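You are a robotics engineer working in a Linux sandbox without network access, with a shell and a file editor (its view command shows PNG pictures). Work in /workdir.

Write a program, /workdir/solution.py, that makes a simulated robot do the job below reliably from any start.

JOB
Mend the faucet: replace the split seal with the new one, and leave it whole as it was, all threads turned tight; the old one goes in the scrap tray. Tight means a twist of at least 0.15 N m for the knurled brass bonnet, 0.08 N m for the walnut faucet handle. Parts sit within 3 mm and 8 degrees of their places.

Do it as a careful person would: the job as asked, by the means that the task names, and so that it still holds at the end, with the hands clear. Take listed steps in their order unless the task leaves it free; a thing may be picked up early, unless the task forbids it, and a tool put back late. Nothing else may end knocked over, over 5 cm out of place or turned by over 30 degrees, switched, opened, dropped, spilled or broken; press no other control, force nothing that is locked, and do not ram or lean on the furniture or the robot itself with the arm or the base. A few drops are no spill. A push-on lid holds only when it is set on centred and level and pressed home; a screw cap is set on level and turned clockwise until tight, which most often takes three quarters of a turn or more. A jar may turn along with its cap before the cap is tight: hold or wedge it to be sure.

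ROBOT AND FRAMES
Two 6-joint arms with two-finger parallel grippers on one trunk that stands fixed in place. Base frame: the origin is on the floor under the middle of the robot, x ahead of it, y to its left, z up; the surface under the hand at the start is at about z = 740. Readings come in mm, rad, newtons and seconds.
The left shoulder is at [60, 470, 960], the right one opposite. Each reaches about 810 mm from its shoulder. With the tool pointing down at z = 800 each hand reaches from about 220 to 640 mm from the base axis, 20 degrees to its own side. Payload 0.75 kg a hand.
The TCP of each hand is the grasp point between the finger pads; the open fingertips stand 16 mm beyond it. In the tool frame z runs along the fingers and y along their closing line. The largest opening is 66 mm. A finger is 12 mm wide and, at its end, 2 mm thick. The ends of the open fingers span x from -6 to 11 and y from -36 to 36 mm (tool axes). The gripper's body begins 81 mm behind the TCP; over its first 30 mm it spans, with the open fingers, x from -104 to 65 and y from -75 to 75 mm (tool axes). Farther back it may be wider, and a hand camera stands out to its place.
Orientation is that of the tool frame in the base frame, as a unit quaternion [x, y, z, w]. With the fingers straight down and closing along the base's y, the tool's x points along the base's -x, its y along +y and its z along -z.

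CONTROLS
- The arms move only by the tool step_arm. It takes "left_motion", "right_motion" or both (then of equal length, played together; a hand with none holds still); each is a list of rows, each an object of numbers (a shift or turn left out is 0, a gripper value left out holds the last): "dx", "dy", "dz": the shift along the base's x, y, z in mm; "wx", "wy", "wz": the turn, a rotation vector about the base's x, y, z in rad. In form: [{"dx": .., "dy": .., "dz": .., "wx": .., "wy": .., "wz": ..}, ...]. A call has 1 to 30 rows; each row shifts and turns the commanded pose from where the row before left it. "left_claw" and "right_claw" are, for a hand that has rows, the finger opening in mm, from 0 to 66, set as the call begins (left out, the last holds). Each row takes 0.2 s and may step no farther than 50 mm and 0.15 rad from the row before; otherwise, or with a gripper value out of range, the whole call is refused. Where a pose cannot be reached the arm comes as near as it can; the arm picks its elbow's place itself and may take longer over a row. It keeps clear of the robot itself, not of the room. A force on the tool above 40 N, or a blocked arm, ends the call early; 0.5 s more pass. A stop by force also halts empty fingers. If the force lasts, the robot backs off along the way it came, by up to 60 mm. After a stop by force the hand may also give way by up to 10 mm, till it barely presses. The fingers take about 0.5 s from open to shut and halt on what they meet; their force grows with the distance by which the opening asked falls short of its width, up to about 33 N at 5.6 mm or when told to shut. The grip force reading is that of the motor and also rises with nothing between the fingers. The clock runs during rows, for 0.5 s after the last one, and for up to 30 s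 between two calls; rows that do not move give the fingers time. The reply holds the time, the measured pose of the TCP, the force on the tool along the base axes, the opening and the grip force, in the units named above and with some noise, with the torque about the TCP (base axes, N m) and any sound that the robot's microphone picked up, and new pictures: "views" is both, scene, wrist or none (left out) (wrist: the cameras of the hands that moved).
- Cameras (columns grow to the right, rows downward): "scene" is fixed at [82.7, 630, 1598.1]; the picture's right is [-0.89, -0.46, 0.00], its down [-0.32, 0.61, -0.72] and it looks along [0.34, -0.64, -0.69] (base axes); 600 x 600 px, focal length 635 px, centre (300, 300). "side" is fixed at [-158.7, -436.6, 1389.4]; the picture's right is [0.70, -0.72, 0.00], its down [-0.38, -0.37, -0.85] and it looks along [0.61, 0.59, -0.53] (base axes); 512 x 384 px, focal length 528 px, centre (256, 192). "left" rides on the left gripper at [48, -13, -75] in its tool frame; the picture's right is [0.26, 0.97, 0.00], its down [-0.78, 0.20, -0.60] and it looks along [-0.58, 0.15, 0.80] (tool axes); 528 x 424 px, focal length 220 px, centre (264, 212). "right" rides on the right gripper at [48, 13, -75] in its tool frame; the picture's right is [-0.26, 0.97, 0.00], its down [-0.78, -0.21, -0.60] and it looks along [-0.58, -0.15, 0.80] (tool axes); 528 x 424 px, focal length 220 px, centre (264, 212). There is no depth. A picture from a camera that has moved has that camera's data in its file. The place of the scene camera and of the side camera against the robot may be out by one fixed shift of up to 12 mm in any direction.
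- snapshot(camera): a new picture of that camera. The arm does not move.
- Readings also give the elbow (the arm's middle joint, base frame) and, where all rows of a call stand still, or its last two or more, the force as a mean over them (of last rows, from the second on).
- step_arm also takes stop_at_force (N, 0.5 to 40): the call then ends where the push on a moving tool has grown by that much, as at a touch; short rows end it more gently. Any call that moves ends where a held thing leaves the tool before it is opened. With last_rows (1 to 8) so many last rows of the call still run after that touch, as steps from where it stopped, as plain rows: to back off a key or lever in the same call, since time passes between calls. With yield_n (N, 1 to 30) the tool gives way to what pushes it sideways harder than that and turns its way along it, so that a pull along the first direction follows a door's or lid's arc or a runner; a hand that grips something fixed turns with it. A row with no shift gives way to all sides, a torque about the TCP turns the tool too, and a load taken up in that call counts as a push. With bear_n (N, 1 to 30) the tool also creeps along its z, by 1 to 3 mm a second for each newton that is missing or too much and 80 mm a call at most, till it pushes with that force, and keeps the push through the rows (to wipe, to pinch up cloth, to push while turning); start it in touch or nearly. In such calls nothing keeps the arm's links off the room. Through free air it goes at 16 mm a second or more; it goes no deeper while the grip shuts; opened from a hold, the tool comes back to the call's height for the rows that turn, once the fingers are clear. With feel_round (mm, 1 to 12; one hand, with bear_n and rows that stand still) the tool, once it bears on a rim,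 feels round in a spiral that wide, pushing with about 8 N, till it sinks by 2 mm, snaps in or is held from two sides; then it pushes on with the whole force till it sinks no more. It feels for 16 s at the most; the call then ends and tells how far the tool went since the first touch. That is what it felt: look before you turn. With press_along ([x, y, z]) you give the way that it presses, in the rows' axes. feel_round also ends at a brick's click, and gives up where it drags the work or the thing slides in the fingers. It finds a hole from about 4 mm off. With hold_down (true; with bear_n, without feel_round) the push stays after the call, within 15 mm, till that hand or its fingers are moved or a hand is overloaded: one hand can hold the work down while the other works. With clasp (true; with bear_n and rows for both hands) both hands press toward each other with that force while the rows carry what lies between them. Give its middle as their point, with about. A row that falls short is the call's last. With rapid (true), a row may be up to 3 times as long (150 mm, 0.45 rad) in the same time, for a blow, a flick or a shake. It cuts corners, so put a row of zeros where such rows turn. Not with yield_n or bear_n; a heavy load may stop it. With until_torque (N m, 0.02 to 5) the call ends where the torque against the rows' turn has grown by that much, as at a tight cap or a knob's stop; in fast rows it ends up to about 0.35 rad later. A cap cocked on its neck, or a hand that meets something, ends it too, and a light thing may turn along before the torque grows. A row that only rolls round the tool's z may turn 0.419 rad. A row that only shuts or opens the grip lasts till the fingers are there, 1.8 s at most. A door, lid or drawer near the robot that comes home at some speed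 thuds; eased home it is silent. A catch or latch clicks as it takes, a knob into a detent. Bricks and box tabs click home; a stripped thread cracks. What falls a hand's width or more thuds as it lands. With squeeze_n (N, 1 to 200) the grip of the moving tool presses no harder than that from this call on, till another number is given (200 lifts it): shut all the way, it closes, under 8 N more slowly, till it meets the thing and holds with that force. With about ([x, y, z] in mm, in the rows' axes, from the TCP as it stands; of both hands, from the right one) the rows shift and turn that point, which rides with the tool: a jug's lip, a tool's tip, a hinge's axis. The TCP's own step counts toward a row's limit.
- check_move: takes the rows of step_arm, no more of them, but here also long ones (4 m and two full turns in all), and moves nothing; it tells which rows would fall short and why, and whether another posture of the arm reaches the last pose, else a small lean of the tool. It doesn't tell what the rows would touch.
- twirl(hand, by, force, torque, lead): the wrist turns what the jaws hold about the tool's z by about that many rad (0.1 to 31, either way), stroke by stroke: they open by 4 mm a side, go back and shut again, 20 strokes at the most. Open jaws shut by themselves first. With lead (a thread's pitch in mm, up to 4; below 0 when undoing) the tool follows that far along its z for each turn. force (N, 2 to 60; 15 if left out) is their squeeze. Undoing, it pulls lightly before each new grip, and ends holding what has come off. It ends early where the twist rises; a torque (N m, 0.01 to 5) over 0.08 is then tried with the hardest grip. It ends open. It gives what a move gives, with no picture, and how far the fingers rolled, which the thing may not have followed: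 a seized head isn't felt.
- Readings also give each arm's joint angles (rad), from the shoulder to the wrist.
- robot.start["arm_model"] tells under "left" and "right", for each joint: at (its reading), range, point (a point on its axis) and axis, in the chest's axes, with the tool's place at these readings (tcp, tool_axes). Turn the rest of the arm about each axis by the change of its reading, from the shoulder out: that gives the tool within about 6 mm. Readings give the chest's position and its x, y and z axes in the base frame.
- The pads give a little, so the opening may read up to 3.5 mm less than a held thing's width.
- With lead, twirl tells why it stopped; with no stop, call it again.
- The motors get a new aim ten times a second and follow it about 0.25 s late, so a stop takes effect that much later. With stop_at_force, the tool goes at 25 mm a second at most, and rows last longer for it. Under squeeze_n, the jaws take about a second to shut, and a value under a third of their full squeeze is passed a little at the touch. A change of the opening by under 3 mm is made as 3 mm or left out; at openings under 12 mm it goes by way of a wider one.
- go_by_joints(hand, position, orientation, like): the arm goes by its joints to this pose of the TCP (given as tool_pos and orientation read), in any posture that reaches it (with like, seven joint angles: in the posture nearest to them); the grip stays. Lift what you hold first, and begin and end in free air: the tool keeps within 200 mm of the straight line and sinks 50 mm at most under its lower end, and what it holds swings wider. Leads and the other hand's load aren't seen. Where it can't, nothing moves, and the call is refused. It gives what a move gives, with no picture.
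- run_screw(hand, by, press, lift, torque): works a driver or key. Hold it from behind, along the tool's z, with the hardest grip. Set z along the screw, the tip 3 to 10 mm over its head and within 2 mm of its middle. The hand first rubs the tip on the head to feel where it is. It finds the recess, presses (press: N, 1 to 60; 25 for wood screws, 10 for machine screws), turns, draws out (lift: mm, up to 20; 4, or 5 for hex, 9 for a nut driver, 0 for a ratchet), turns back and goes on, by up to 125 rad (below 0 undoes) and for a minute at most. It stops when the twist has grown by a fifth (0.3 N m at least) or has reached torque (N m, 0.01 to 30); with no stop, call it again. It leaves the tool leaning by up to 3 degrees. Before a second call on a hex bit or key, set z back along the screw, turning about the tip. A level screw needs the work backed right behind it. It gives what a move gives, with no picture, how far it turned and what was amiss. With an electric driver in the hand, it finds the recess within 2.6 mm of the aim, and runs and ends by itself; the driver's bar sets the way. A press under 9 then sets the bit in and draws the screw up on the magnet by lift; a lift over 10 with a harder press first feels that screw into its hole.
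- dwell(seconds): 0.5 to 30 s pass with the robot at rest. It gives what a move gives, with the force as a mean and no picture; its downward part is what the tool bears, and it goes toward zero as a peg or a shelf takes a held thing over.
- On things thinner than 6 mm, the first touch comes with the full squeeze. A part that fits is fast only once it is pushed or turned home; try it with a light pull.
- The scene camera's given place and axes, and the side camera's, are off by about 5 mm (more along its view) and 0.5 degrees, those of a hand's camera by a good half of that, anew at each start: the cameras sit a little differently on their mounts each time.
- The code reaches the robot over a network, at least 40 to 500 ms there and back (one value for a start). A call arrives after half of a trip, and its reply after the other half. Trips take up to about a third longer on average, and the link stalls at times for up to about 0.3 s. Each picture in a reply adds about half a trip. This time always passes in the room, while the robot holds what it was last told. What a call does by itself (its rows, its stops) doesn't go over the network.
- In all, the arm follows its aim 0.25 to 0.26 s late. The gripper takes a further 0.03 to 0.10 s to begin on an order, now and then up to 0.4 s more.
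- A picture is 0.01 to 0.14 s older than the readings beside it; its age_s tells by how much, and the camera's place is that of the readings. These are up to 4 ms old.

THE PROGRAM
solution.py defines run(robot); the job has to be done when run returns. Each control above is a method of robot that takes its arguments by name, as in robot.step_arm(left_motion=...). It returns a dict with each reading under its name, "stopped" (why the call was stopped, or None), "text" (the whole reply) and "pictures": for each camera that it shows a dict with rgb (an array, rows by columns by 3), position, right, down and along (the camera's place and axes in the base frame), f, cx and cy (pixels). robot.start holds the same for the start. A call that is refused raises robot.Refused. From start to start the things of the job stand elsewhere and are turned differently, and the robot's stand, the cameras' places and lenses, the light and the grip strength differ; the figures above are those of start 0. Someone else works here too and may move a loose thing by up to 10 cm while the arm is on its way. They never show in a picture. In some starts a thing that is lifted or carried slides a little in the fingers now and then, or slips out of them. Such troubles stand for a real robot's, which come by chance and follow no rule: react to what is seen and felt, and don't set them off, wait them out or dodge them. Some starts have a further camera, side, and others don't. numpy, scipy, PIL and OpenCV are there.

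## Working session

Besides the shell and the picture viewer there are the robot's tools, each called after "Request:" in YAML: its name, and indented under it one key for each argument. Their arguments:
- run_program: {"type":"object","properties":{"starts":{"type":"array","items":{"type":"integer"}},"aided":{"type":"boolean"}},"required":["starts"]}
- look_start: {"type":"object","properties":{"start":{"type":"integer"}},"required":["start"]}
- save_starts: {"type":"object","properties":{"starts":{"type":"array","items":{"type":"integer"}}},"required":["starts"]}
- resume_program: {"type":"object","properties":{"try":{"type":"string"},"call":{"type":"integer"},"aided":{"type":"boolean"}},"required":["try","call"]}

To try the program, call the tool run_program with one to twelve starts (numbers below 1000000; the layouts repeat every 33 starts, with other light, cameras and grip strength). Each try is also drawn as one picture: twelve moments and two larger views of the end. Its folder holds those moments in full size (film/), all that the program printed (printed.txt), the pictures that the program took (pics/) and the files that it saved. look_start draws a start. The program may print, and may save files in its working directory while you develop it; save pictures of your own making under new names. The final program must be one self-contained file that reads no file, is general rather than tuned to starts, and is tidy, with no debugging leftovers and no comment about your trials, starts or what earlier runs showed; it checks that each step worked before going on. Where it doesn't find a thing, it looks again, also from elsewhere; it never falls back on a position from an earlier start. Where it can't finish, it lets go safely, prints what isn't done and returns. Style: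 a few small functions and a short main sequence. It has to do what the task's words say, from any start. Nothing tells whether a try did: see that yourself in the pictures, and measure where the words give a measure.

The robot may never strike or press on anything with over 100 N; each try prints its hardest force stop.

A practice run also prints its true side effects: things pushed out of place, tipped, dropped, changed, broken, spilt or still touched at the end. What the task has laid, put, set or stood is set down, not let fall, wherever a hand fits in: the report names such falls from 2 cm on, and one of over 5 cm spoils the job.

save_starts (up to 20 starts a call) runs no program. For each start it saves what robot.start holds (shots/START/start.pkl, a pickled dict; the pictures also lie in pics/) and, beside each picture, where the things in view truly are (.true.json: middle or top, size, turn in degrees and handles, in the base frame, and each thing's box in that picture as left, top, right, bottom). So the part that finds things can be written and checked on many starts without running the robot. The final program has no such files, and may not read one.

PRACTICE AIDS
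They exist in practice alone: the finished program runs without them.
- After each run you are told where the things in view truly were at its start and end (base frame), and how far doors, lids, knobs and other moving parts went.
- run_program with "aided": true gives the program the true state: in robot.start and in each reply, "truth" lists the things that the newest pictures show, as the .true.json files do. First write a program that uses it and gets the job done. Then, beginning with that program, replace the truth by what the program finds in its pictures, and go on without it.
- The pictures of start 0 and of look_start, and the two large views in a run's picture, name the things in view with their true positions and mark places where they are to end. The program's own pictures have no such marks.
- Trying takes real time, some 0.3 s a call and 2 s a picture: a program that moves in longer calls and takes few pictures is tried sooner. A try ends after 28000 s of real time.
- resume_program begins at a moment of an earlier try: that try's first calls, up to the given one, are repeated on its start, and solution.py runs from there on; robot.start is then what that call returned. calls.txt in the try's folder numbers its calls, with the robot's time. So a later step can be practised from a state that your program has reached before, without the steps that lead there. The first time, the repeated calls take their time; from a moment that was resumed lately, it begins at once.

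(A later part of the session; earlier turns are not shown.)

```bash
cd /workdir && ls src dev runs | head -100 && wc -l src/*
```

```text
dev:
an1.py
an10.py
an11.py
an12.py
an13.py
an14.py
an15.py
an16.py
an17.py
an18.py
an19.py
an2.py
an20.py
an21.py
an3.py
an4.pkl
an4.py
an5.py
an6.py
an7.py
an8.py
an9.py
base.py
base2.py
calib.pkl
calib.py
core.py
debug.py
e1.py
e10.py
e2.py
e3.py
e4.py
e5.py
e6.py
e7.py
e8.py
e9.py
fing.py
gfit.pkl
gfit.py
kin.py
m1.py
m2.py
m3.py
m4.py
m5.py
m6.py
mock.py
mont.py
nt.sh
ortho.py
sub.py
t1.py
t2.py
t3.py
t4.py

runs:
003_start0
004_start0
005_start0
006_start0
007_start0
008_start0
009_start1
009_start13
009_start21
009_start24
009_start25
009_start3
009_start30
009_start6
010_start24
011_start24
012_start24
012_start3
013_start3
014_start24
014_start3
015_start3
016_start24
017_start0
017_start12
017_start14
017_start16
017_start23
017_start4
017_start6
017_start7
018_start0
019_start0
020_start16
020_start6
021_start23
021_start6
022_start23
022_start6
023_start4
  108 src/10_geometry.py
   47 src/15_parts.py
   76 src/20_edges.py
   60 src/25_seeing.py
  185 src/30_arm.py
  170 src/40_faucet.py
  187 src/50_table.py
  350 src/60_handling.py
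  106 src/70_main.py
 1289 total
```

```bash
cd /workdir && cat src/10_geometry* src/15_parts* src/20_edges*
```

```text
"""Mend the faucet: take off handle, bonnet and friction ring, change the seal, build it up again.

Lengths are in mm and angles in rad. Places are given in the faucet's frame: the origin lies on the
table under the stem, x points from the spout to the upright, z is up. A pose of a hand is
(x, y, z, yaw, tilt): yaw counts from the direction away from the shoulder, and tilt swings the
fingertips forward about their closing line, which so stays level.
"""
import copy
import functools

import cv2
import numpy as np
from scipy import ndimage
from scipy.optimize import least_squares
from scipy.spatial import cKDTree
from scipy.spatial.transform import Rotation

norm = np.linalg.norm
DOWN = np.diag([-1.0, 1.0, -1.0])
TIP = 16.0  # the fingertips stand this far beyond the TCP


class Trouble(Exception):
    """A step did not work."""


# ---------------------------------------------------------------- geometry

def turn(vector):
    return cv2.Rodrigues(np.array(vector, float))[0]


def frame(rotation, origin):
    T = np.eye(4)
    T[:3, :3], T[:3, 3] = rotation, origin
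    return T


def shifted(six):
    return frame(turn(six[3:6]), six[:3])


def inverse(T):
    return frame(T[:3, :3].T, -T[:3, :3].T @ T[:3, 3])


def carry(T, points):
    return np.asarray(points, float) @ T[:3, :3].T + T[:3, 3]


def difference(A, B):
    """Shift and rotation vector that lead from frame A to frame B."""
    return np.r_[B[:3, 3] - A[:3, 3], Rotation.from_matrix(B[:3, :3] @ A[:3, :3].T).as_rotvec()]


def squared_up(axes):
    u, _, v = np.linalg.svd(np.transpose(axes))
    return u @ v


def unit(vectors):
    return vectors / (norm(vectors, axis=-1, keepdims=True) + 1e-9)


def circle(count):
    angles = (np.arange(count) + 0.5) * 2 * np.pi / count
    return np.stack([np.cos(angles), np.sin(angles), 0 * angles], 1)


def grid(*axes):
    return np.stack(np.meshgrid(*axes, indexing="ij"), -1).astype(float)


class Chain:
    """Kinematics of one arm, as its readings tell them."""

    def __init__(self, start, hand):
        model = start["arm_model"][hand]
        used = [i for i, axis in enumerate(model["axis"]) if norm(axis) > 0.5]
        chest = np.array(start["chest position"], float)
        self.at = np.array(model["at"])[used]
        self.limits = np.array(model["range"])[used]
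        self.points = np.array(model["point"])[used] + chest
        self.axes = unit(np.array(model["axis"])[used])
        self.home = frame(squared_up(model["tool_axes"]), model["tcp"] + chest)

    def forward(self, q, jacobian=False):
        R, t, axes, points = np.eye(3), np.zeros(3), [], []
        for axis, point, angle in zip(self.axes, self.points, q - self.at):
            axes.append(R @ axis)
            points.append(R @ point + t)
            R = R @ turn(axis * angle)
            t = points[-1] - R @ point
        T = frame(R, t) @ self.home
        if jacobian:
            return T, np.c_[np.cross(axes, T[:3, 3] - points), axes].T
        return T

    def solve(self, T, q):
        """The joint angles near q that give the frame T; None where it is out of reach."""
        for _ in range(25):
            here, J = self.forward(q, True)
            step = np.linalg.lstsq(J, difference(here, T), rcond=None)[0]
            q = q + step * min(1.0, 0.4 / (np.abs(step).max() + 1e-12))
            if np.abs(step).max() < 1e-4:
                return q
        return None


# ---------------------------------------------------------------- the parts

class Part:
    """A round part: its outline as (radius, height), its colour against the table, its height on the
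    faucet, the height at which it meets the stem, and where and how hard the fingers take it."""

    def __init__(self, name, profile, colour, seat, entry, level, force=200, torque=0.0, sides=24):
        self.name, self.sides = name, sides
        self.radius, self.height = np.max(profile, 0)
        self.profile = [(0, 0)] + profile + [(0, self.height)]
        self.colour, self.seat, self.entry = np.array(colour, np.float32), seat, entry
        self.level, self.force, self.torque = level, force, torque
        self.pinch = np.array((0.5, 0, 4) if torque else (3.5, 0, 13))
        self.opening = 2 * self.radius + 18

    def point(self, tilt):
        """The middle of the part's foot in the tool's frame, when it is taken with this tilt."""
        return self.pinch + (self.level + 4 * abs(np.sin(tilt))) * np.array([np.sin(tilt), 0, np.cos(tilt)])

    def spread(self, aside, up=0.0, lean=0.0):
        """How far a fit may shift and turn the part."""
        return np.array([aside, aside, up, lean, lean, 0.3 * (self.sides < 24)])

    def fills(self, width):
        return 2 * self.radius - 8 < width < 2 * self.radius + 3


def washer(height):
    return [(5.4, 0), (9.7, 0), (9.7, height), (5.4, height)]


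# Colours are (middle, spread) of lightness, red over green and green over blue, less those of the table.
WALNUT = (-0.9, 0.1, 0.0), (0.42, 0.1, 0.17)
BRASS = (-0.3, 0.08, 0.5), (0.7, 0.2, 0.25)
WHITE = (0.0, -0.22, -0.3), (0.55, 0.11, 0.15)
BLACK = (-1.2, -0.15, -0.24), (0.5, 0.15, 0.2)
RED = (-0.6, 0.55, -0.12), (0.7, 0.25, 0.25)
BLUE = (-0.5, -0.6, -0.7), (0.6, 0.25, 0.3)

STEM_TOP, PITCH, THREAD = 142.0, 1.6, 4.8
HANDLE = Part("handle", [(11.3, 0), (11.7, 12.3), (15.5, 78.3), (11.1, 84)], WALNUT, 126, STEM_TOP, 70, torque=0.08, sides=8)
BONNET = Part("bonnet", [(11, 0), (15.6, 0), (15.6, 23), (12.8, 31), (5.4, 31)], BRASS, 90, 119, 19, torque=0.15)
RING = Part("friction ring", washer(8), WHITE, 109, STEM_TOP, 5.8, 20)
OLD_SEAL = Part("split seal", washer(9), BLACK, 100, STEM_TOP, 5.3, 8)
NEW_SEAL = Part("new seal", washer(9), RED, 100, STEM_TOP, 4.7, 8)


# ---------------------------------------------------------------- pictures and edges

class View:
    """A picture of a hand's camera, with the joint angles at which it was taken."""

    def __init__(self, picture, q, width):
        self.rgb = picture["rgb"]
        self.focal, self.centre = picture["f"], np.array([picture["cx"], picture["cy"]]) - 0.5
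        self.q, self.width, self.pose, self.marks = q, width, np.eye(4), None

    def project(self, points, pose=None):
        pose = self.pose if pose is None else pose
        seen = (points - pose[:3, 3]) @ pose[:3, :3]
        return self.centre + self.focal * seen[..., :2] / np.maximum(seen[..., 2:], 1.0)


def sample(image, pixels, outside=np.nan):
    flat = pixels.reshape(-1, pixels.shape[-2], 2).astype(np.float32)
    values = cv2.remap(np.float32(image), flat[..., 0], flat[..., 1], cv2.INTER_LINEAR, borderValue=[outside] * 4)
    return values.reshape(pixels.shape[:-1] + image.shape[2:])


def line(a, b, bright, count):
    """Edge samples from a to b: rows of (point, direction, way to the bright side)."""
    a, b = np.array(a, float), np.array(b, float)
    share = 0.05 + 0.9 * (np.arange(count)[:, None] + 0.5) / count
    return np.stack(np.broadcast_arrays(a + share * (b - a), unit(b - a), np.array(bright, float)), 1)


def rim(centre, radius, count, outward=1):
    """Edge samples round a level circle."""
    c = circle(count)
    return np.stack([centre + radius * c, c[:, [1, 0, 2]] * [-1, 1, 0], outward * c], 1)


def find_edges(view, image, edges, reach, pose=None):
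    """Search across each edge for the step in brightness. Gives its pixel, normal and height."""
    at = view.project(edges[:, 0], pose)
    along = unit(view.project(edges[:, 0] + 0.1 * edges[:, 1], pose) - at)
    normal = along[:, ::-1] * [1, -1]
    normal *= np.sign(((view.project(edges[:, 0] + 0.1 * edges[:, 2], pose) - at) * normal).sum(1))[:, None]
    steps = np.arange(-reach - 1.5, reach + 1.6, 0.25)
    across = at[:, None] + normal[:, None] * steps[:, None]
    profile = np.mean([sample(image, across + side * along[:, None]) for side in (-0.8, 0, 0.8)], 0)
    rise, steps = profile[:, 6:] - profile[:, :-6], steps[3:-3]
    rise[~np.isfinite(rise).all(1)] = 0
    best = (rise * np.exp(-0.5 * (steps / reach / 1.3) ** 2)).argmax(1)
    height = rise[np.arange(len(best)), best]
    weight = np.clip(rise - 0.5 * height[:, None], 0, None) * (np.abs(steps - steps[best, None]) < 1.6)
    offset = (weight * steps).sum(1) / (weight.sum(1) + 1e-6)
    return at + normal * offset[:, None], normal, height


def mark(view, image, edges, reach, least, pose=None):
    """The edges that show in the picture, as (model points, pixels, normals)."""
    pixels, normals, heights = find_edges(view, image, edges, reach, pose)
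    shown = heights > least
    return edges[shown, 0], pixels[shown], normals[shown]


def misfit(view, marks, pose):
    points, pixels, normals = marks
    return ((view.project(points, pose) - pixels) * normals).sum(1)


def robust_fit(residuals, spread, start=None, scale=0.3):
    """Least squares that shrugs off stray edges, with each unknown held near 0 by its spread."""
    spread = np.array(spread, float)

    def terms(x):
        r = residuals(x * spread)
        return np.r_[np.sign(r) * scale * np.sqrt(np.log1p((r / scale) ** 2)), x]
    first = np.zeros(len(spread)) if start is None else start / spread
    return least_squares(terms, first, max_nfev=30, xtol=1e-4, ftol=1e-5).x * spread
```

```bash
cd /workdir && cat src/25_seeing* src/30_arm* src/40_faucet*
```

```text
# ---------------------------------------------------------------- seeing the parts

WOOD = (5.1, 0.25, 0.4)


@functools.lru_cache(10)
def tones(view):
    """The picture as (lightness, red over green, green over blue), each measured against the table's wood."""
    logs = np.log(cv2.GaussianBlur(np.float32(view.rgb), (0, 0), 0.7) + 12)
    image = logs @ np.float32([[1 / 3, 1, 0], [1 / 3, -1, 1], [1 / 3, 0, -1]])
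    seen = image[::4, ::4].reshape(-1, 3)
    seen = seen[(np.abs(seen - WOOD) < (0.7, 0.2, 0.22)).all(1)]
    return image - np.float32(np.median(seen, 0) if len(seen) > 200 else WOOD)


def is_wood(t):
    return (np.abs(t[..., 0]) < 0.45) & (np.abs(t[..., 1] - 0.02) < 0.08) & (np.abs(t[..., 2]) < 0.12)


def likeness(view, colour):
    middle, spread = np.float32(colour)
    return np.exp(-0.5 * (((tones(view) - middle) / spread) ** 2).sum(-1) ** 2 / 2)


def outline(part, eye):
    """What shows of a part from the eye, in its own frame: points on edges, their directions, points on faces."""
    a = np.array([circle(part.sides) * radius + [0, 0, z] for radius, z in part.profile])
    b = np.roll(a, -1, 1)
    facing = ((eye - a[:-1]) * np.cross(b[1:] - a[:-1], a[1:] - b[:-1])).sum(-1) > 0
    creases, flanks = facing[1:] | facing[:-1], facing != np.roll(facing, 1, 1)
    ends = zip(np.r_[a[1:-1][creases], a[:-1][flanks]], np.r_[b[1:-1][creases], a[1:][flanks]])
    edges = np.concatenate([line(p, q, p, int(norm(q - p) / 3) + 1) for p, q in ends])
    faces = (a[1:] + a[:-1] + b[1:] + b[:-1]) / 4
    return edges[:, 0], edges[:, 1], faces[1:-1][facing[1:-1]]


def fit_part(view, part, guess, spread, rounds=8):
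    """Shift and turn a part about its gripped middle till its edges and colour match the picture.

    The spread says how far it may be from the guess, along and about the guess's axes.
    Gives a score from 0 to 1 and the part's frame.
    """
    image, like = tones(view) * np.float32([1, 1.5, 1.5]), likeness(view, part.colour)
    slopes = [cv2.Sobel(image, -1, *order, scale=1 / 8) for order in ((1, 0), (0, 1))]
    pivot, spread, random = np.array([0, 0, part.level]), np.array(spread, float), np.random.default_rng(0)
    best, T = np.zeros(6), guess
    for size in 1.2 * 0.6 ** np.arange(rounds):
        points, ways, faces = outline(part, carry(inverse(T), view.pose[:3, 3]))
        trials = np.r_[[best], best + size * random.standard_normal((int(300 + 1500 * size), 6))]
        turns = guess[:3, :3] @ Rotation.from_euler("XYZ", (trials * spread)[:, 3:]).as_matrix()
        feet = carry(guess, pivot + (trials * spread)[:, :3]) - turns @ pivot
        at, ahead, inside = [view.project(p @ turns.transpose(0, 2, 1) + feet[:, None]) for p in (points, points + ways, faces)]
        along = unit(ahead - at)
        step = norm(sample(slopes[0], at, 0) * along[..., 1:] - sample(slopes[1], at, 0) * along[..., :1], axis=-1)
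        scores = (step / (step + 0.07)).mean(1) * np.sqrt(sample(like, inside, 0).mean(1))
        i = (scores * (1 - 0.01 * (trials ** 2 * (spread > 0)).sum(1))).argmax()
        best, T = trials[i], frame(turns[i], feet[i])
    return scores[i], T



# ---------------------------------------------------------------- an arm

# Errors of the readings: base shift and turn, offsets of joints 2 to 6, camera shift and turn, edge bias.
ERROR_SPREAD = np.r_[40, 40, 20, 0.006, 0.006, 0.05, 0.012, 0.012, 0.06, 0.04, 0.07, 4, 4, 5, [0.005] * 3, 0.15]
# How far the command has to lead each joint to move it backward or forward, against weight and friction.
LEAD = np.array([[-1, -31, -14, -2.5, -4, -4], [1, -6, -3, 2.5, 5, 4]]) * 1e-3
RUN_UP = np.array([-8, -42, -24, 17, 34, -20]) * 1e-3  # the joints begin an exact approach this far from its end
FINGERTIPS = np.array([3.5, 0, TIP])
UP = np.array([0, 0, 1.0, 0, 0])


class Arm:
    """One arm with its camera. It takes a point of its tool to true poses, allowing for reading errors
    and joint friction. That point is the foot of the part that it holds or is about to take."""

    def __init__(self, robot, hand):
        self.robot, self.hand, self.side = robot, hand, 1 if hand == "left" else -1
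        self.chain = Chain(robot.start, hand)
        self.base = frame(np.eye(3), [0, 0, -740.0])
        self.errors, self.trim = np.zeros(len(ERROR_SPREAD)), np.zeros(6)
        self.read(robot.start)
        self.mount = inverse(self.chain.forward(self.q)) @ self.stated(robot.start["pictures"][hand])
        self.aim = self.aim_for(self.q, 0.5)
        self.point, self.held, self.upright = FINGERTIPS, None, 0.0
        self.plate_views, self.finger_view = [], None

    @staticmethod
    def stated(picture):
        return frame(squared_up([picture["right"], picture["down"], picture["along"]]), picture["position"])

    def read(self, reply):
        turned = Rotation.from_quat(reply[self.hand + "_orientation"]).as_matrix()
        guess = np.delete(reply[self.hand + "_joint angles"], 2)
        q = self.chain.solve(frame(turned, reply[self.hand + "_tool_pos"]), guess)
        self.q, self.stopped = guess if q is None else q, reply.get("stopped")
        self.width, self.twist = reply[self.hand + "_width"], -turned[:, 2] @ reply[self.hand + "_wrist_torque"]
        self.push = reply[self.hand + "_ft_force"][2]
        self.reply = reply #D

    def tool(self, q, errors=None):
        """Where the tool truly is at the readings q."""
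        e = self.errors if errors is None else errors
        return shifted(e[:6]) @ self.base @ self.chain.forward(q + np.r_[0, e[6:11]])

    def camera_mount(self, errors=None):
        e = self.errors if errors is None else errors
        return frame(self.mount[:3, :3] @ turn(e[14:17]), self.mount[:3, 3] + e[11:14])

    def shoulder(self):
        return carry(shifted(self.errors[:6]) @ self.base, self.chain.points[1])

    def bearing(self, place):
        way = place[:2] - self.shoulder()[:2]
        return np.arctan2(way[1], way[0])

    def pose(self, q=None):
        T = self.tool(self.q if q is None else q)
        place = carry(T, self.point)
        R = turn([0, 0, -self.bearing(place)]) @ T[:3, :3]
        return np.r_[place, np.arctan2(-R[0, 1], R[1, 1]), np.arctan2(-R[2, 0], -R[2, 2])]

    def frame_of(self, pose, point):
        """The tool's frame that puts the given point of the tool at the pose."""
        R = turn([0, 0, self.bearing(pose) + pose[3]]) @ turn([0, -pose[4], 0]) @ DOWN
        return frame(R, pose[:3] - R @ point)

    def joints(self, pose, point, near=None):
        """The readings that go with a pose; None where the arm would be stretched or at a stop."""
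        offsets = np.r_[0, self.errors[6:11]]
        T = inverse(shifted(self.errors[:6]) @ self.base) @ self.frame_of(np.array(pose, float), point)
        if near is None:
            way = T[:2, 3] - self.chain.points[0, :2]
            near = np.array([-self.side * np.arctan2(way[1], way[0]), 0.3, 1.5, 0, 1.2, self.side * pose[3]])
        q = self.chain.solve(T, near + offsets)
        if q is None:
            return None
        q, (low, high) = q - offsets, self.chain.limits.T
        return q if q[2] > 0.5 and q[4] > 0.2 and (q > low + 0.08).all() and (q < high - 0.08).all() else None

    def reaches(self, pose, point=None, bend=0.0):
        q = self.joints(pose, self.point if point is None else point)
        return q is not None and q[2] > bend

    def aim_for(self, goal, way):
        """Make these joint angles the goal. Gives the command that takes the joints there from the way they come."""
        self.goal, self.way = goal, way
        return goal + LEAD[0] + way * (LEAD[1] - LEAD[0]) + self.trim

    def order(self, control, **arguments):
        """Give an order and read the reply. A stop is trouble, unless it was asked for."""
        try:
            self.read(control(**arguments))
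        except self.robot.Refused as refusal:
            raise Trouble("the %s arm refused an order (%s)" % (self.hand, refusal))
        if self.stopped:
            note('STOP', self.stopped, self.pose(), self.width, '|', self.reply['text'][:260].replace('\n', ' ')) #D
            self.aim = self.aim_for(self.q, 0.5)
            if "until_torque" not in arguments:
                raise Trouble("the %s arm was stopped (%s)" % (self.hand, self.stopped))

    def play(self, aims, **options):
        """Command a series of joint angles as rows."""
        frames = [self.chain.forward(aim) for aim in [self.aim] + aims]
        rows = []
        for a, b in zip(frames, frames[1:]):
            step = difference(a, b)
            count = int(max(norm(step[:3]) / 48, norm(step[3:]) / 0.145)) + 1
            rows += [dict(zip(("dx", "dy", "dz", "wx", "wy", "wz"), (step / count).tolist()))] * count
        self.aim = aims[-1]
        for first in range(0, len(rows), 30):
            self.order(self.robot.step_arm, **{self.hand + "_motion": rows[first:first + 30]}, **options)
            if self.stopped:
                break

    def swing(self, aim):
        """Command joint angles directly, which is more exact than rows are."""
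        T = self.chain.forward(aim)
        try:
            self.order(self.robot.go_by_joints, hand=self.hand, position=T[:3, 3].tolist(), like=np.insert(aim, 2, 0).tolist(),
                       orientation=Rotation.from_matrix(T[:3, :3]).as_quat().tolist())
            self.aim = aim
        except Trouble:
            note('SWING REFUSED', _tb.format_exc()[-300:]) #D
            if self.stopped:
                raise
            self.play([aim] * 3)

    def solved(self, pose, near=None):
        goal = self.joints(pose, self.point, near)
        if goal is None:
            raise Trouble("the %s arm does not reach that far" % self.hand)
        return goal

    def jump(self, pose):
        self.swing(self.aim_for(self.solved(pose), 0.5))

    def move(self, *poses, **options):
        """Go straight from pose to pose. Gives by how much the last one was missed."""
        start, aims = self.pose(self.goal), []
        for pose in np.array(poses, float):
            count = int(max(norm((pose - start)[:3]) / 25, norm((pose - start)[3:]) / 0.13)) + 1
            for between in np.linspace(start, pose, count + 1)[1:]:
                goal = self.solved(between, self.goal)
                aims.append(self.aim_for(goal, np.clip(self.way + 5 * (goal - self.goal) / (LEAD[1] - LEAD[0]), 0, 1)))
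            start = pose
        self.play(aims + aims[-1:], **options)
        note('move', self.hand[0], pose, 'miss', pose[:3] - self.pose()[:3], 'way', self.way, 'dq', (goal - self.q) * 1e3, 'Fz', self.push, 'tw', self.twist, 'w', self.width) #D
        return pose[:3] - self.pose()[:3]

    def ease(self):
        """Let the arm stand where it is, pushing to no side."""
        self.play([self.aim_for(self.q, 0.5)])

    def approach(self, pose, across, up):
        """Come down to a pose, with every joint from the same side each time, till it is met that closely."""
        goal = self.solved(pose, self.goal)
        J = self.chain.forward(goal, True)[1]
        for _ in range(8):
            aim = self.aim_for(goal, 1.0 * (RUN_UP < 0))
            self.swing(aim + RUN_UP)
            self.swing(aim)
            _m = pose[:3] - self.pose()[:3] #D
            self.ease()
            miss = pose[:3] - self.pose()[:3]
            wanted = np.r_[0.6 * miss @ self.base[:3, :3], np.zeros(9)]
            step = np.linalg.lstsq(np.r_[J[:3], 80 * J[3:], 40 * np.eye(6)], wanted, rcond=None)[0]
            self.trim = np.clip(self.trim + step, -0.012, 0.012)
            note('approach', _ + 1, pose, 'first', _m, 'miss', miss, 'dq', (goal - self.q) * 1e3, 'trim', self.trim * 1e3, 't', _STATE['time']) #D
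            if norm(miss[:2]) < across and abs(miss[2]) < up:
                break

    def claw(self, opening, force=200):
        _p = self.pose() #D
        self.play([self.aim] * (2 if opening else 6), squeeze_n=force, **{self.hand + "_claw": float(opening)})
        note('claw', opening, force, 'w', self.width, self.reply[self.hand + '_grasp_force'], 'moved', (self.pose() - _p)[:3]) #D

    def look(self):
        picture = self.robot.snapshot(camera=self.hand)["pictures"][self.hand]
        q = self.chain.solve(self.stated(picture) @ inverse(self.mount), self.q)
        view = View(picture, self.q if q is None else q, self.width)
        view.pose = self.tool(view.q) @ self.camera_mount()
        keep(self, view) #D
        return view

# ---------------------------------------------------------------- finding the faucet, calibrating the arms

# Rods (from, to, radius) that cover the faucet: body, spout, bonnet, handle and the upright.
FAUCET_RODS = [((45, 0, 78), (-28, 0, 78), 17), ((-25, 0, 75), (-48, 0, 30), 9), ((0, 0, 80), (0, 0, 122), 18),
               ((0, 0, 120), (0, 0, 200), 17), ((54, -12, 0), (54, -12, 90), 14), ((54, 12, 0), (54, 12, 90), 14)]


def behind_faucet(eye, points):
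    rays = unit(points - eye)
    balls = np.concatenate([np.linspace([*a, radius], [*b, radius], 8) for a, b, radius in FAUCET_RODS])
    ways = balls[:, :3] - eye
    return ((ways ** 2).sum(1) - (rays @ ways.T) ** 2 < balls[:, 3] ** 2).any(-1)


def finger_edges(width):
    """The outline of both fingers near their tips, in the tool's frame."""
    edges = []
    for s in (-1, 1):
        y = s * (width / 2 + 0.07)
        edges += [line([7.0, y, TIP], [0.2, y, TIP], [0, -s / 2, 1], 8),
                  line([-2.02, y + s * 0.18, 14], [-9.54, y + s * 2.21, -8], [-1, -s, 0], 16),
                  line([9.08, y + s * 3.13, 13], [13.38, y + s * 12.14, -8], [1, 0, 1], 16)]
    return np.concatenate(edges)


def plate_edges(eye):
    """The edges of the faucet's dark foot plate, its label and its bolts that show from this place."""
    edges = []

    def side(a, b, outward, count, top):
        z = 2.2 if np.dot(eye[:2] - a, outward) > 0 else top
        edges.append(line([*a, z], [*b, z], [*outward, 0], count))
    side((-50, -45), (-50, 45), (-1, 0), 30, 6.9)
    for s in (-1, 1):
        side((60, s * 24), (60, s * 45), (1, 0), 7, 6.9)
        side((-50, s * 45), (-16, s * 45), (0, s), 13, 6.9)
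        side((16, s * 45), (60, s * 45), (0, s), 13, 6.9)
        side((-12, s * 67.1), (12, s * 67.1), (0, s), 8, 3.5)
        side((s * 12.2, 49), (s * 12.2, 67), (s, 0), 6, 3.5)
        side((s * 12.2, -49), (s * 12.2, -67), (s, 0), 6, 3.5)
        edges += [line([-47.5, s * 35.4, 8.8], [-30.6, s * 35.4, 8.8], [0, -s, 0], 6),
                  line([-39.05 + s * 8.43, -35.4, 8.8], [-39.05 + s * 8.43, 35.4, 8.8], [-s, 0, 0], 24),
                  rim([0, s * 56.95, 6.5], 4.4, 10, -1)]
    edges = np.concatenate(edges)
    return edges[~behind_faucet(eye, edges[:, 0])]


def match_plate(view, low, high, angles):
    """Search a part of the table for the foot plate. Gives the score and the plate's frame."""
    places = grid(np.arange(low[0] - 80, high[0] + 81, 2), np.arange(low[1] - 80, high[1] + 81, 2), [6])[:, :, 0]
    image = sample(view.rgb, view.project(places), 130.0)
    around = grid(np.arange(-80, 81, 2), np.arange(-80, 81, 2), [0])[:, :, 0]
    best = (0.0, np.eye(4))
    for angle in angles:
        x, y, _ = np.moveaxis(around @ turn([0, 0, angle]), -1, 0)
        plate, margin = [(abs(x - 5) < 55 + m) & (abs(y) < 45 + m) | (abs(x) < 12 + m) & (abs(y) < 67 + m) for m in (0, 10)]
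        pattern = np.where(plate[..., None], (75, 85, 90), (230, 180, 115)).astype(np.float32)
        pattern[(abs(x + 39) < 8) & (abs(y) < 35) | (np.hypot(x, abs(y) - 57) < 4.5)] = 255
        mask = margin & (x < 45) & ((abs(y) > 16) | (x < -52))
        score = cv2.matchTemplate(image, pattern, cv2.TM_CCOEFF_NORMED, mask=mask.astype(np.float32))
        score[~(np.abs(score) <= 1)] = 0
        i, j = np.unravel_index(score.argmax(), score.shape)
        if score[i, j] > best[0]:
            best = (score[i, j], frame(turn([0, 0, angle]), places[i + 40, j + 40] * [1, 1, 0]))
    return best


def fit_plate(view, pose, reaches=(5, 3, 2, 2)):
    """Fit the camera's pose to the plate's edges and note them in the view. Gives the pose, or None."""
    red = np.float32(view.rgb[..., 0])
    for reach in reaches:
        marks = mark(view, red, plate_edges(pose[:3, 3]), reach, 35, pose)
        if len(marks[0]) < 80:
            return None
        step = robust_fit(lambda x: misfit(view, marks, shifted(x) @ pose), [10] * 3 + [0.1] * 3, scale=0.12 * reach)
        pose = shifted(step) @ pose
    agreed = np.abs(misfit(view, marks, pose)) < 0.5
    note('plate', agreed.sum(), len(agreed)) #D
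    if agreed.sum() < 80 or agreed.mean() < 0.75:
        return None
    view.marks = tuple(m[agreed] for m in marks)
    return pose


def fit_fingers(arm, views):
    """The fingers stay put in the pictures, so the brightest of these shows their outline."""
    view = arm.finger_view = copy.copy(views[0])
    red = np.max([v.rgb[..., 0] for v in views], 0)
    errors = arm.errors.copy()

    def mount(shift):
        errors[11:14] = shift
        return arm.camera_mount(errors)
    shift = np.zeros(3)
    for reach in (16, 10, 6, 4, 2, 2):
        view.marks = mark(view, red, finger_edges(view.width), reach, 35, mount(shift))
        shift = robust_fit(lambda x: misfit(view, view.marks, mount(x)), ERROR_SPREAD[11:14], shift, 0.15 * reach)
    agreed = np.abs(misfit(view, view.marks, mount(shift))) < 1
    note('fingers', shift, agreed.sum()) #D
    if agreed.sum() < 50:
        raise Trouble("the fingers do not show in the %s camera" % arm.hand)


def fit_errors(arm, scale=0.3):
    """Find the reading errors that explain all pictures of the plate and of the fingers."""
    def residuals(e):
        mount = arm.camera_mount(e)
        misfits = [misfit(v, v.marks, arm.tool(v.q, e) @ mount) for v in arm.plate_views]
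        if arm.finger_view:
            misfits += [misfit(arm.finger_view, arm.finger_view.marks, mount)] * 2
        return np.concatenate(misfits) + e[17]
    for s in (10.0, scale):
        arm.errors = robust_fit(residuals, ERROR_SPREAD, arm.errors, s)
    note('errors', len(arm.plate_views), 'med', np.median(np.abs(residuals(arm.errors))), arm.errors[:3], arm.errors[3:11] * 57.3, arm.errors[11:14], arm.errors[14:17] * 57.3) #D


def learn_from(arm, view):
    """Add a picture to the arm's calibration, if it shows the plate."""
    pose = fit_plate(view, view.pose) if len(arm.plate_views) > 3 else None
    if pose is None:
        plate = match_plate(view, (-40, -40), (40, 40), np.radians([-8, -4, 0, 4, 8]))[1]
        pose = fit_plate(view, inverse(plate) @ view.pose)
    if pose is not None:
        arm.plate_views.append(view)
        fit_errors(arm)
        view.pose = arm.tool(view.q) @ arm.camera_mount()
    return pose is not None


def find_faucet(left, right):
    """Look round with the left hand till the plate shows, and put both arms into the faucet's frame."""
    lookouts = [(280, 170, 304, 0.3, 0), (300, 60, 304, 0.8, 0.1), (300, 280, 304, 0.3, 0), (250, 120, 314, -0.4, 0)]
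    for angles in (range(-12, 13, 4), range(0, 360, 6)):
        for pose in lookouts:
            left.move(pose)
            view = left.look()
            score, plate = match_plate(view, (230, -150), (620, 380), np.radians(angles))
            note('match', score, plate[:2, 3]) #D
            if score > 0.45 and fit_plate(view, inverse(plate) @ view.pose) is not None:
                for arm in (left, right):
                    arm.base = inverse(plate) @ arm.base
                left.plate_views.append(view)
                fit_errors(left)
                return view
    raise Trouble("the faucet is nowhere to be seen")


def calibrate(arm):
    """Look at the plate from several poses. Gives the pictures."""
    out = unit(np.r_[-arm.shoulder()[:2], 0])
    across = np.array([-out[1], out[0], 0])
    least = max(0, norm(arm.shoulder()[:2]) - 600)
    views = []
    for back, aside, height, yaw, tilt in [(90, 0, 254, -0.9, 0), (70, -50, 254, 0.9, 0), (100, 60, 254, 1.8, 0),
                                           (90, 50, 244, 0, 0.3), (150, 50, 154, -0.3, 0), (150, -50, 154, 0.3, 0),
                                           (120, 0, 244, 0, -0.15)]:
        pose = np.r_[across * aside * arm.side - out * (back + least), yaw * arm.side, tilt] + [0, 0, height, 0, 0]
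        if arm.reaches(pose):
            arm.move(pose)
            views.append(arm.look())
            learn_from(arm, views[-1])
    if len(arm.plate_views) < 3:
        raise Trouble("the %s camera sees too little of the faucet" % arm.hand)
    fit_fingers(arm, views)
    fit_errors(arm)
    for view in views:
        view.pose = arm.tool(view.q) @ arm.camera_mount()
    return views
```

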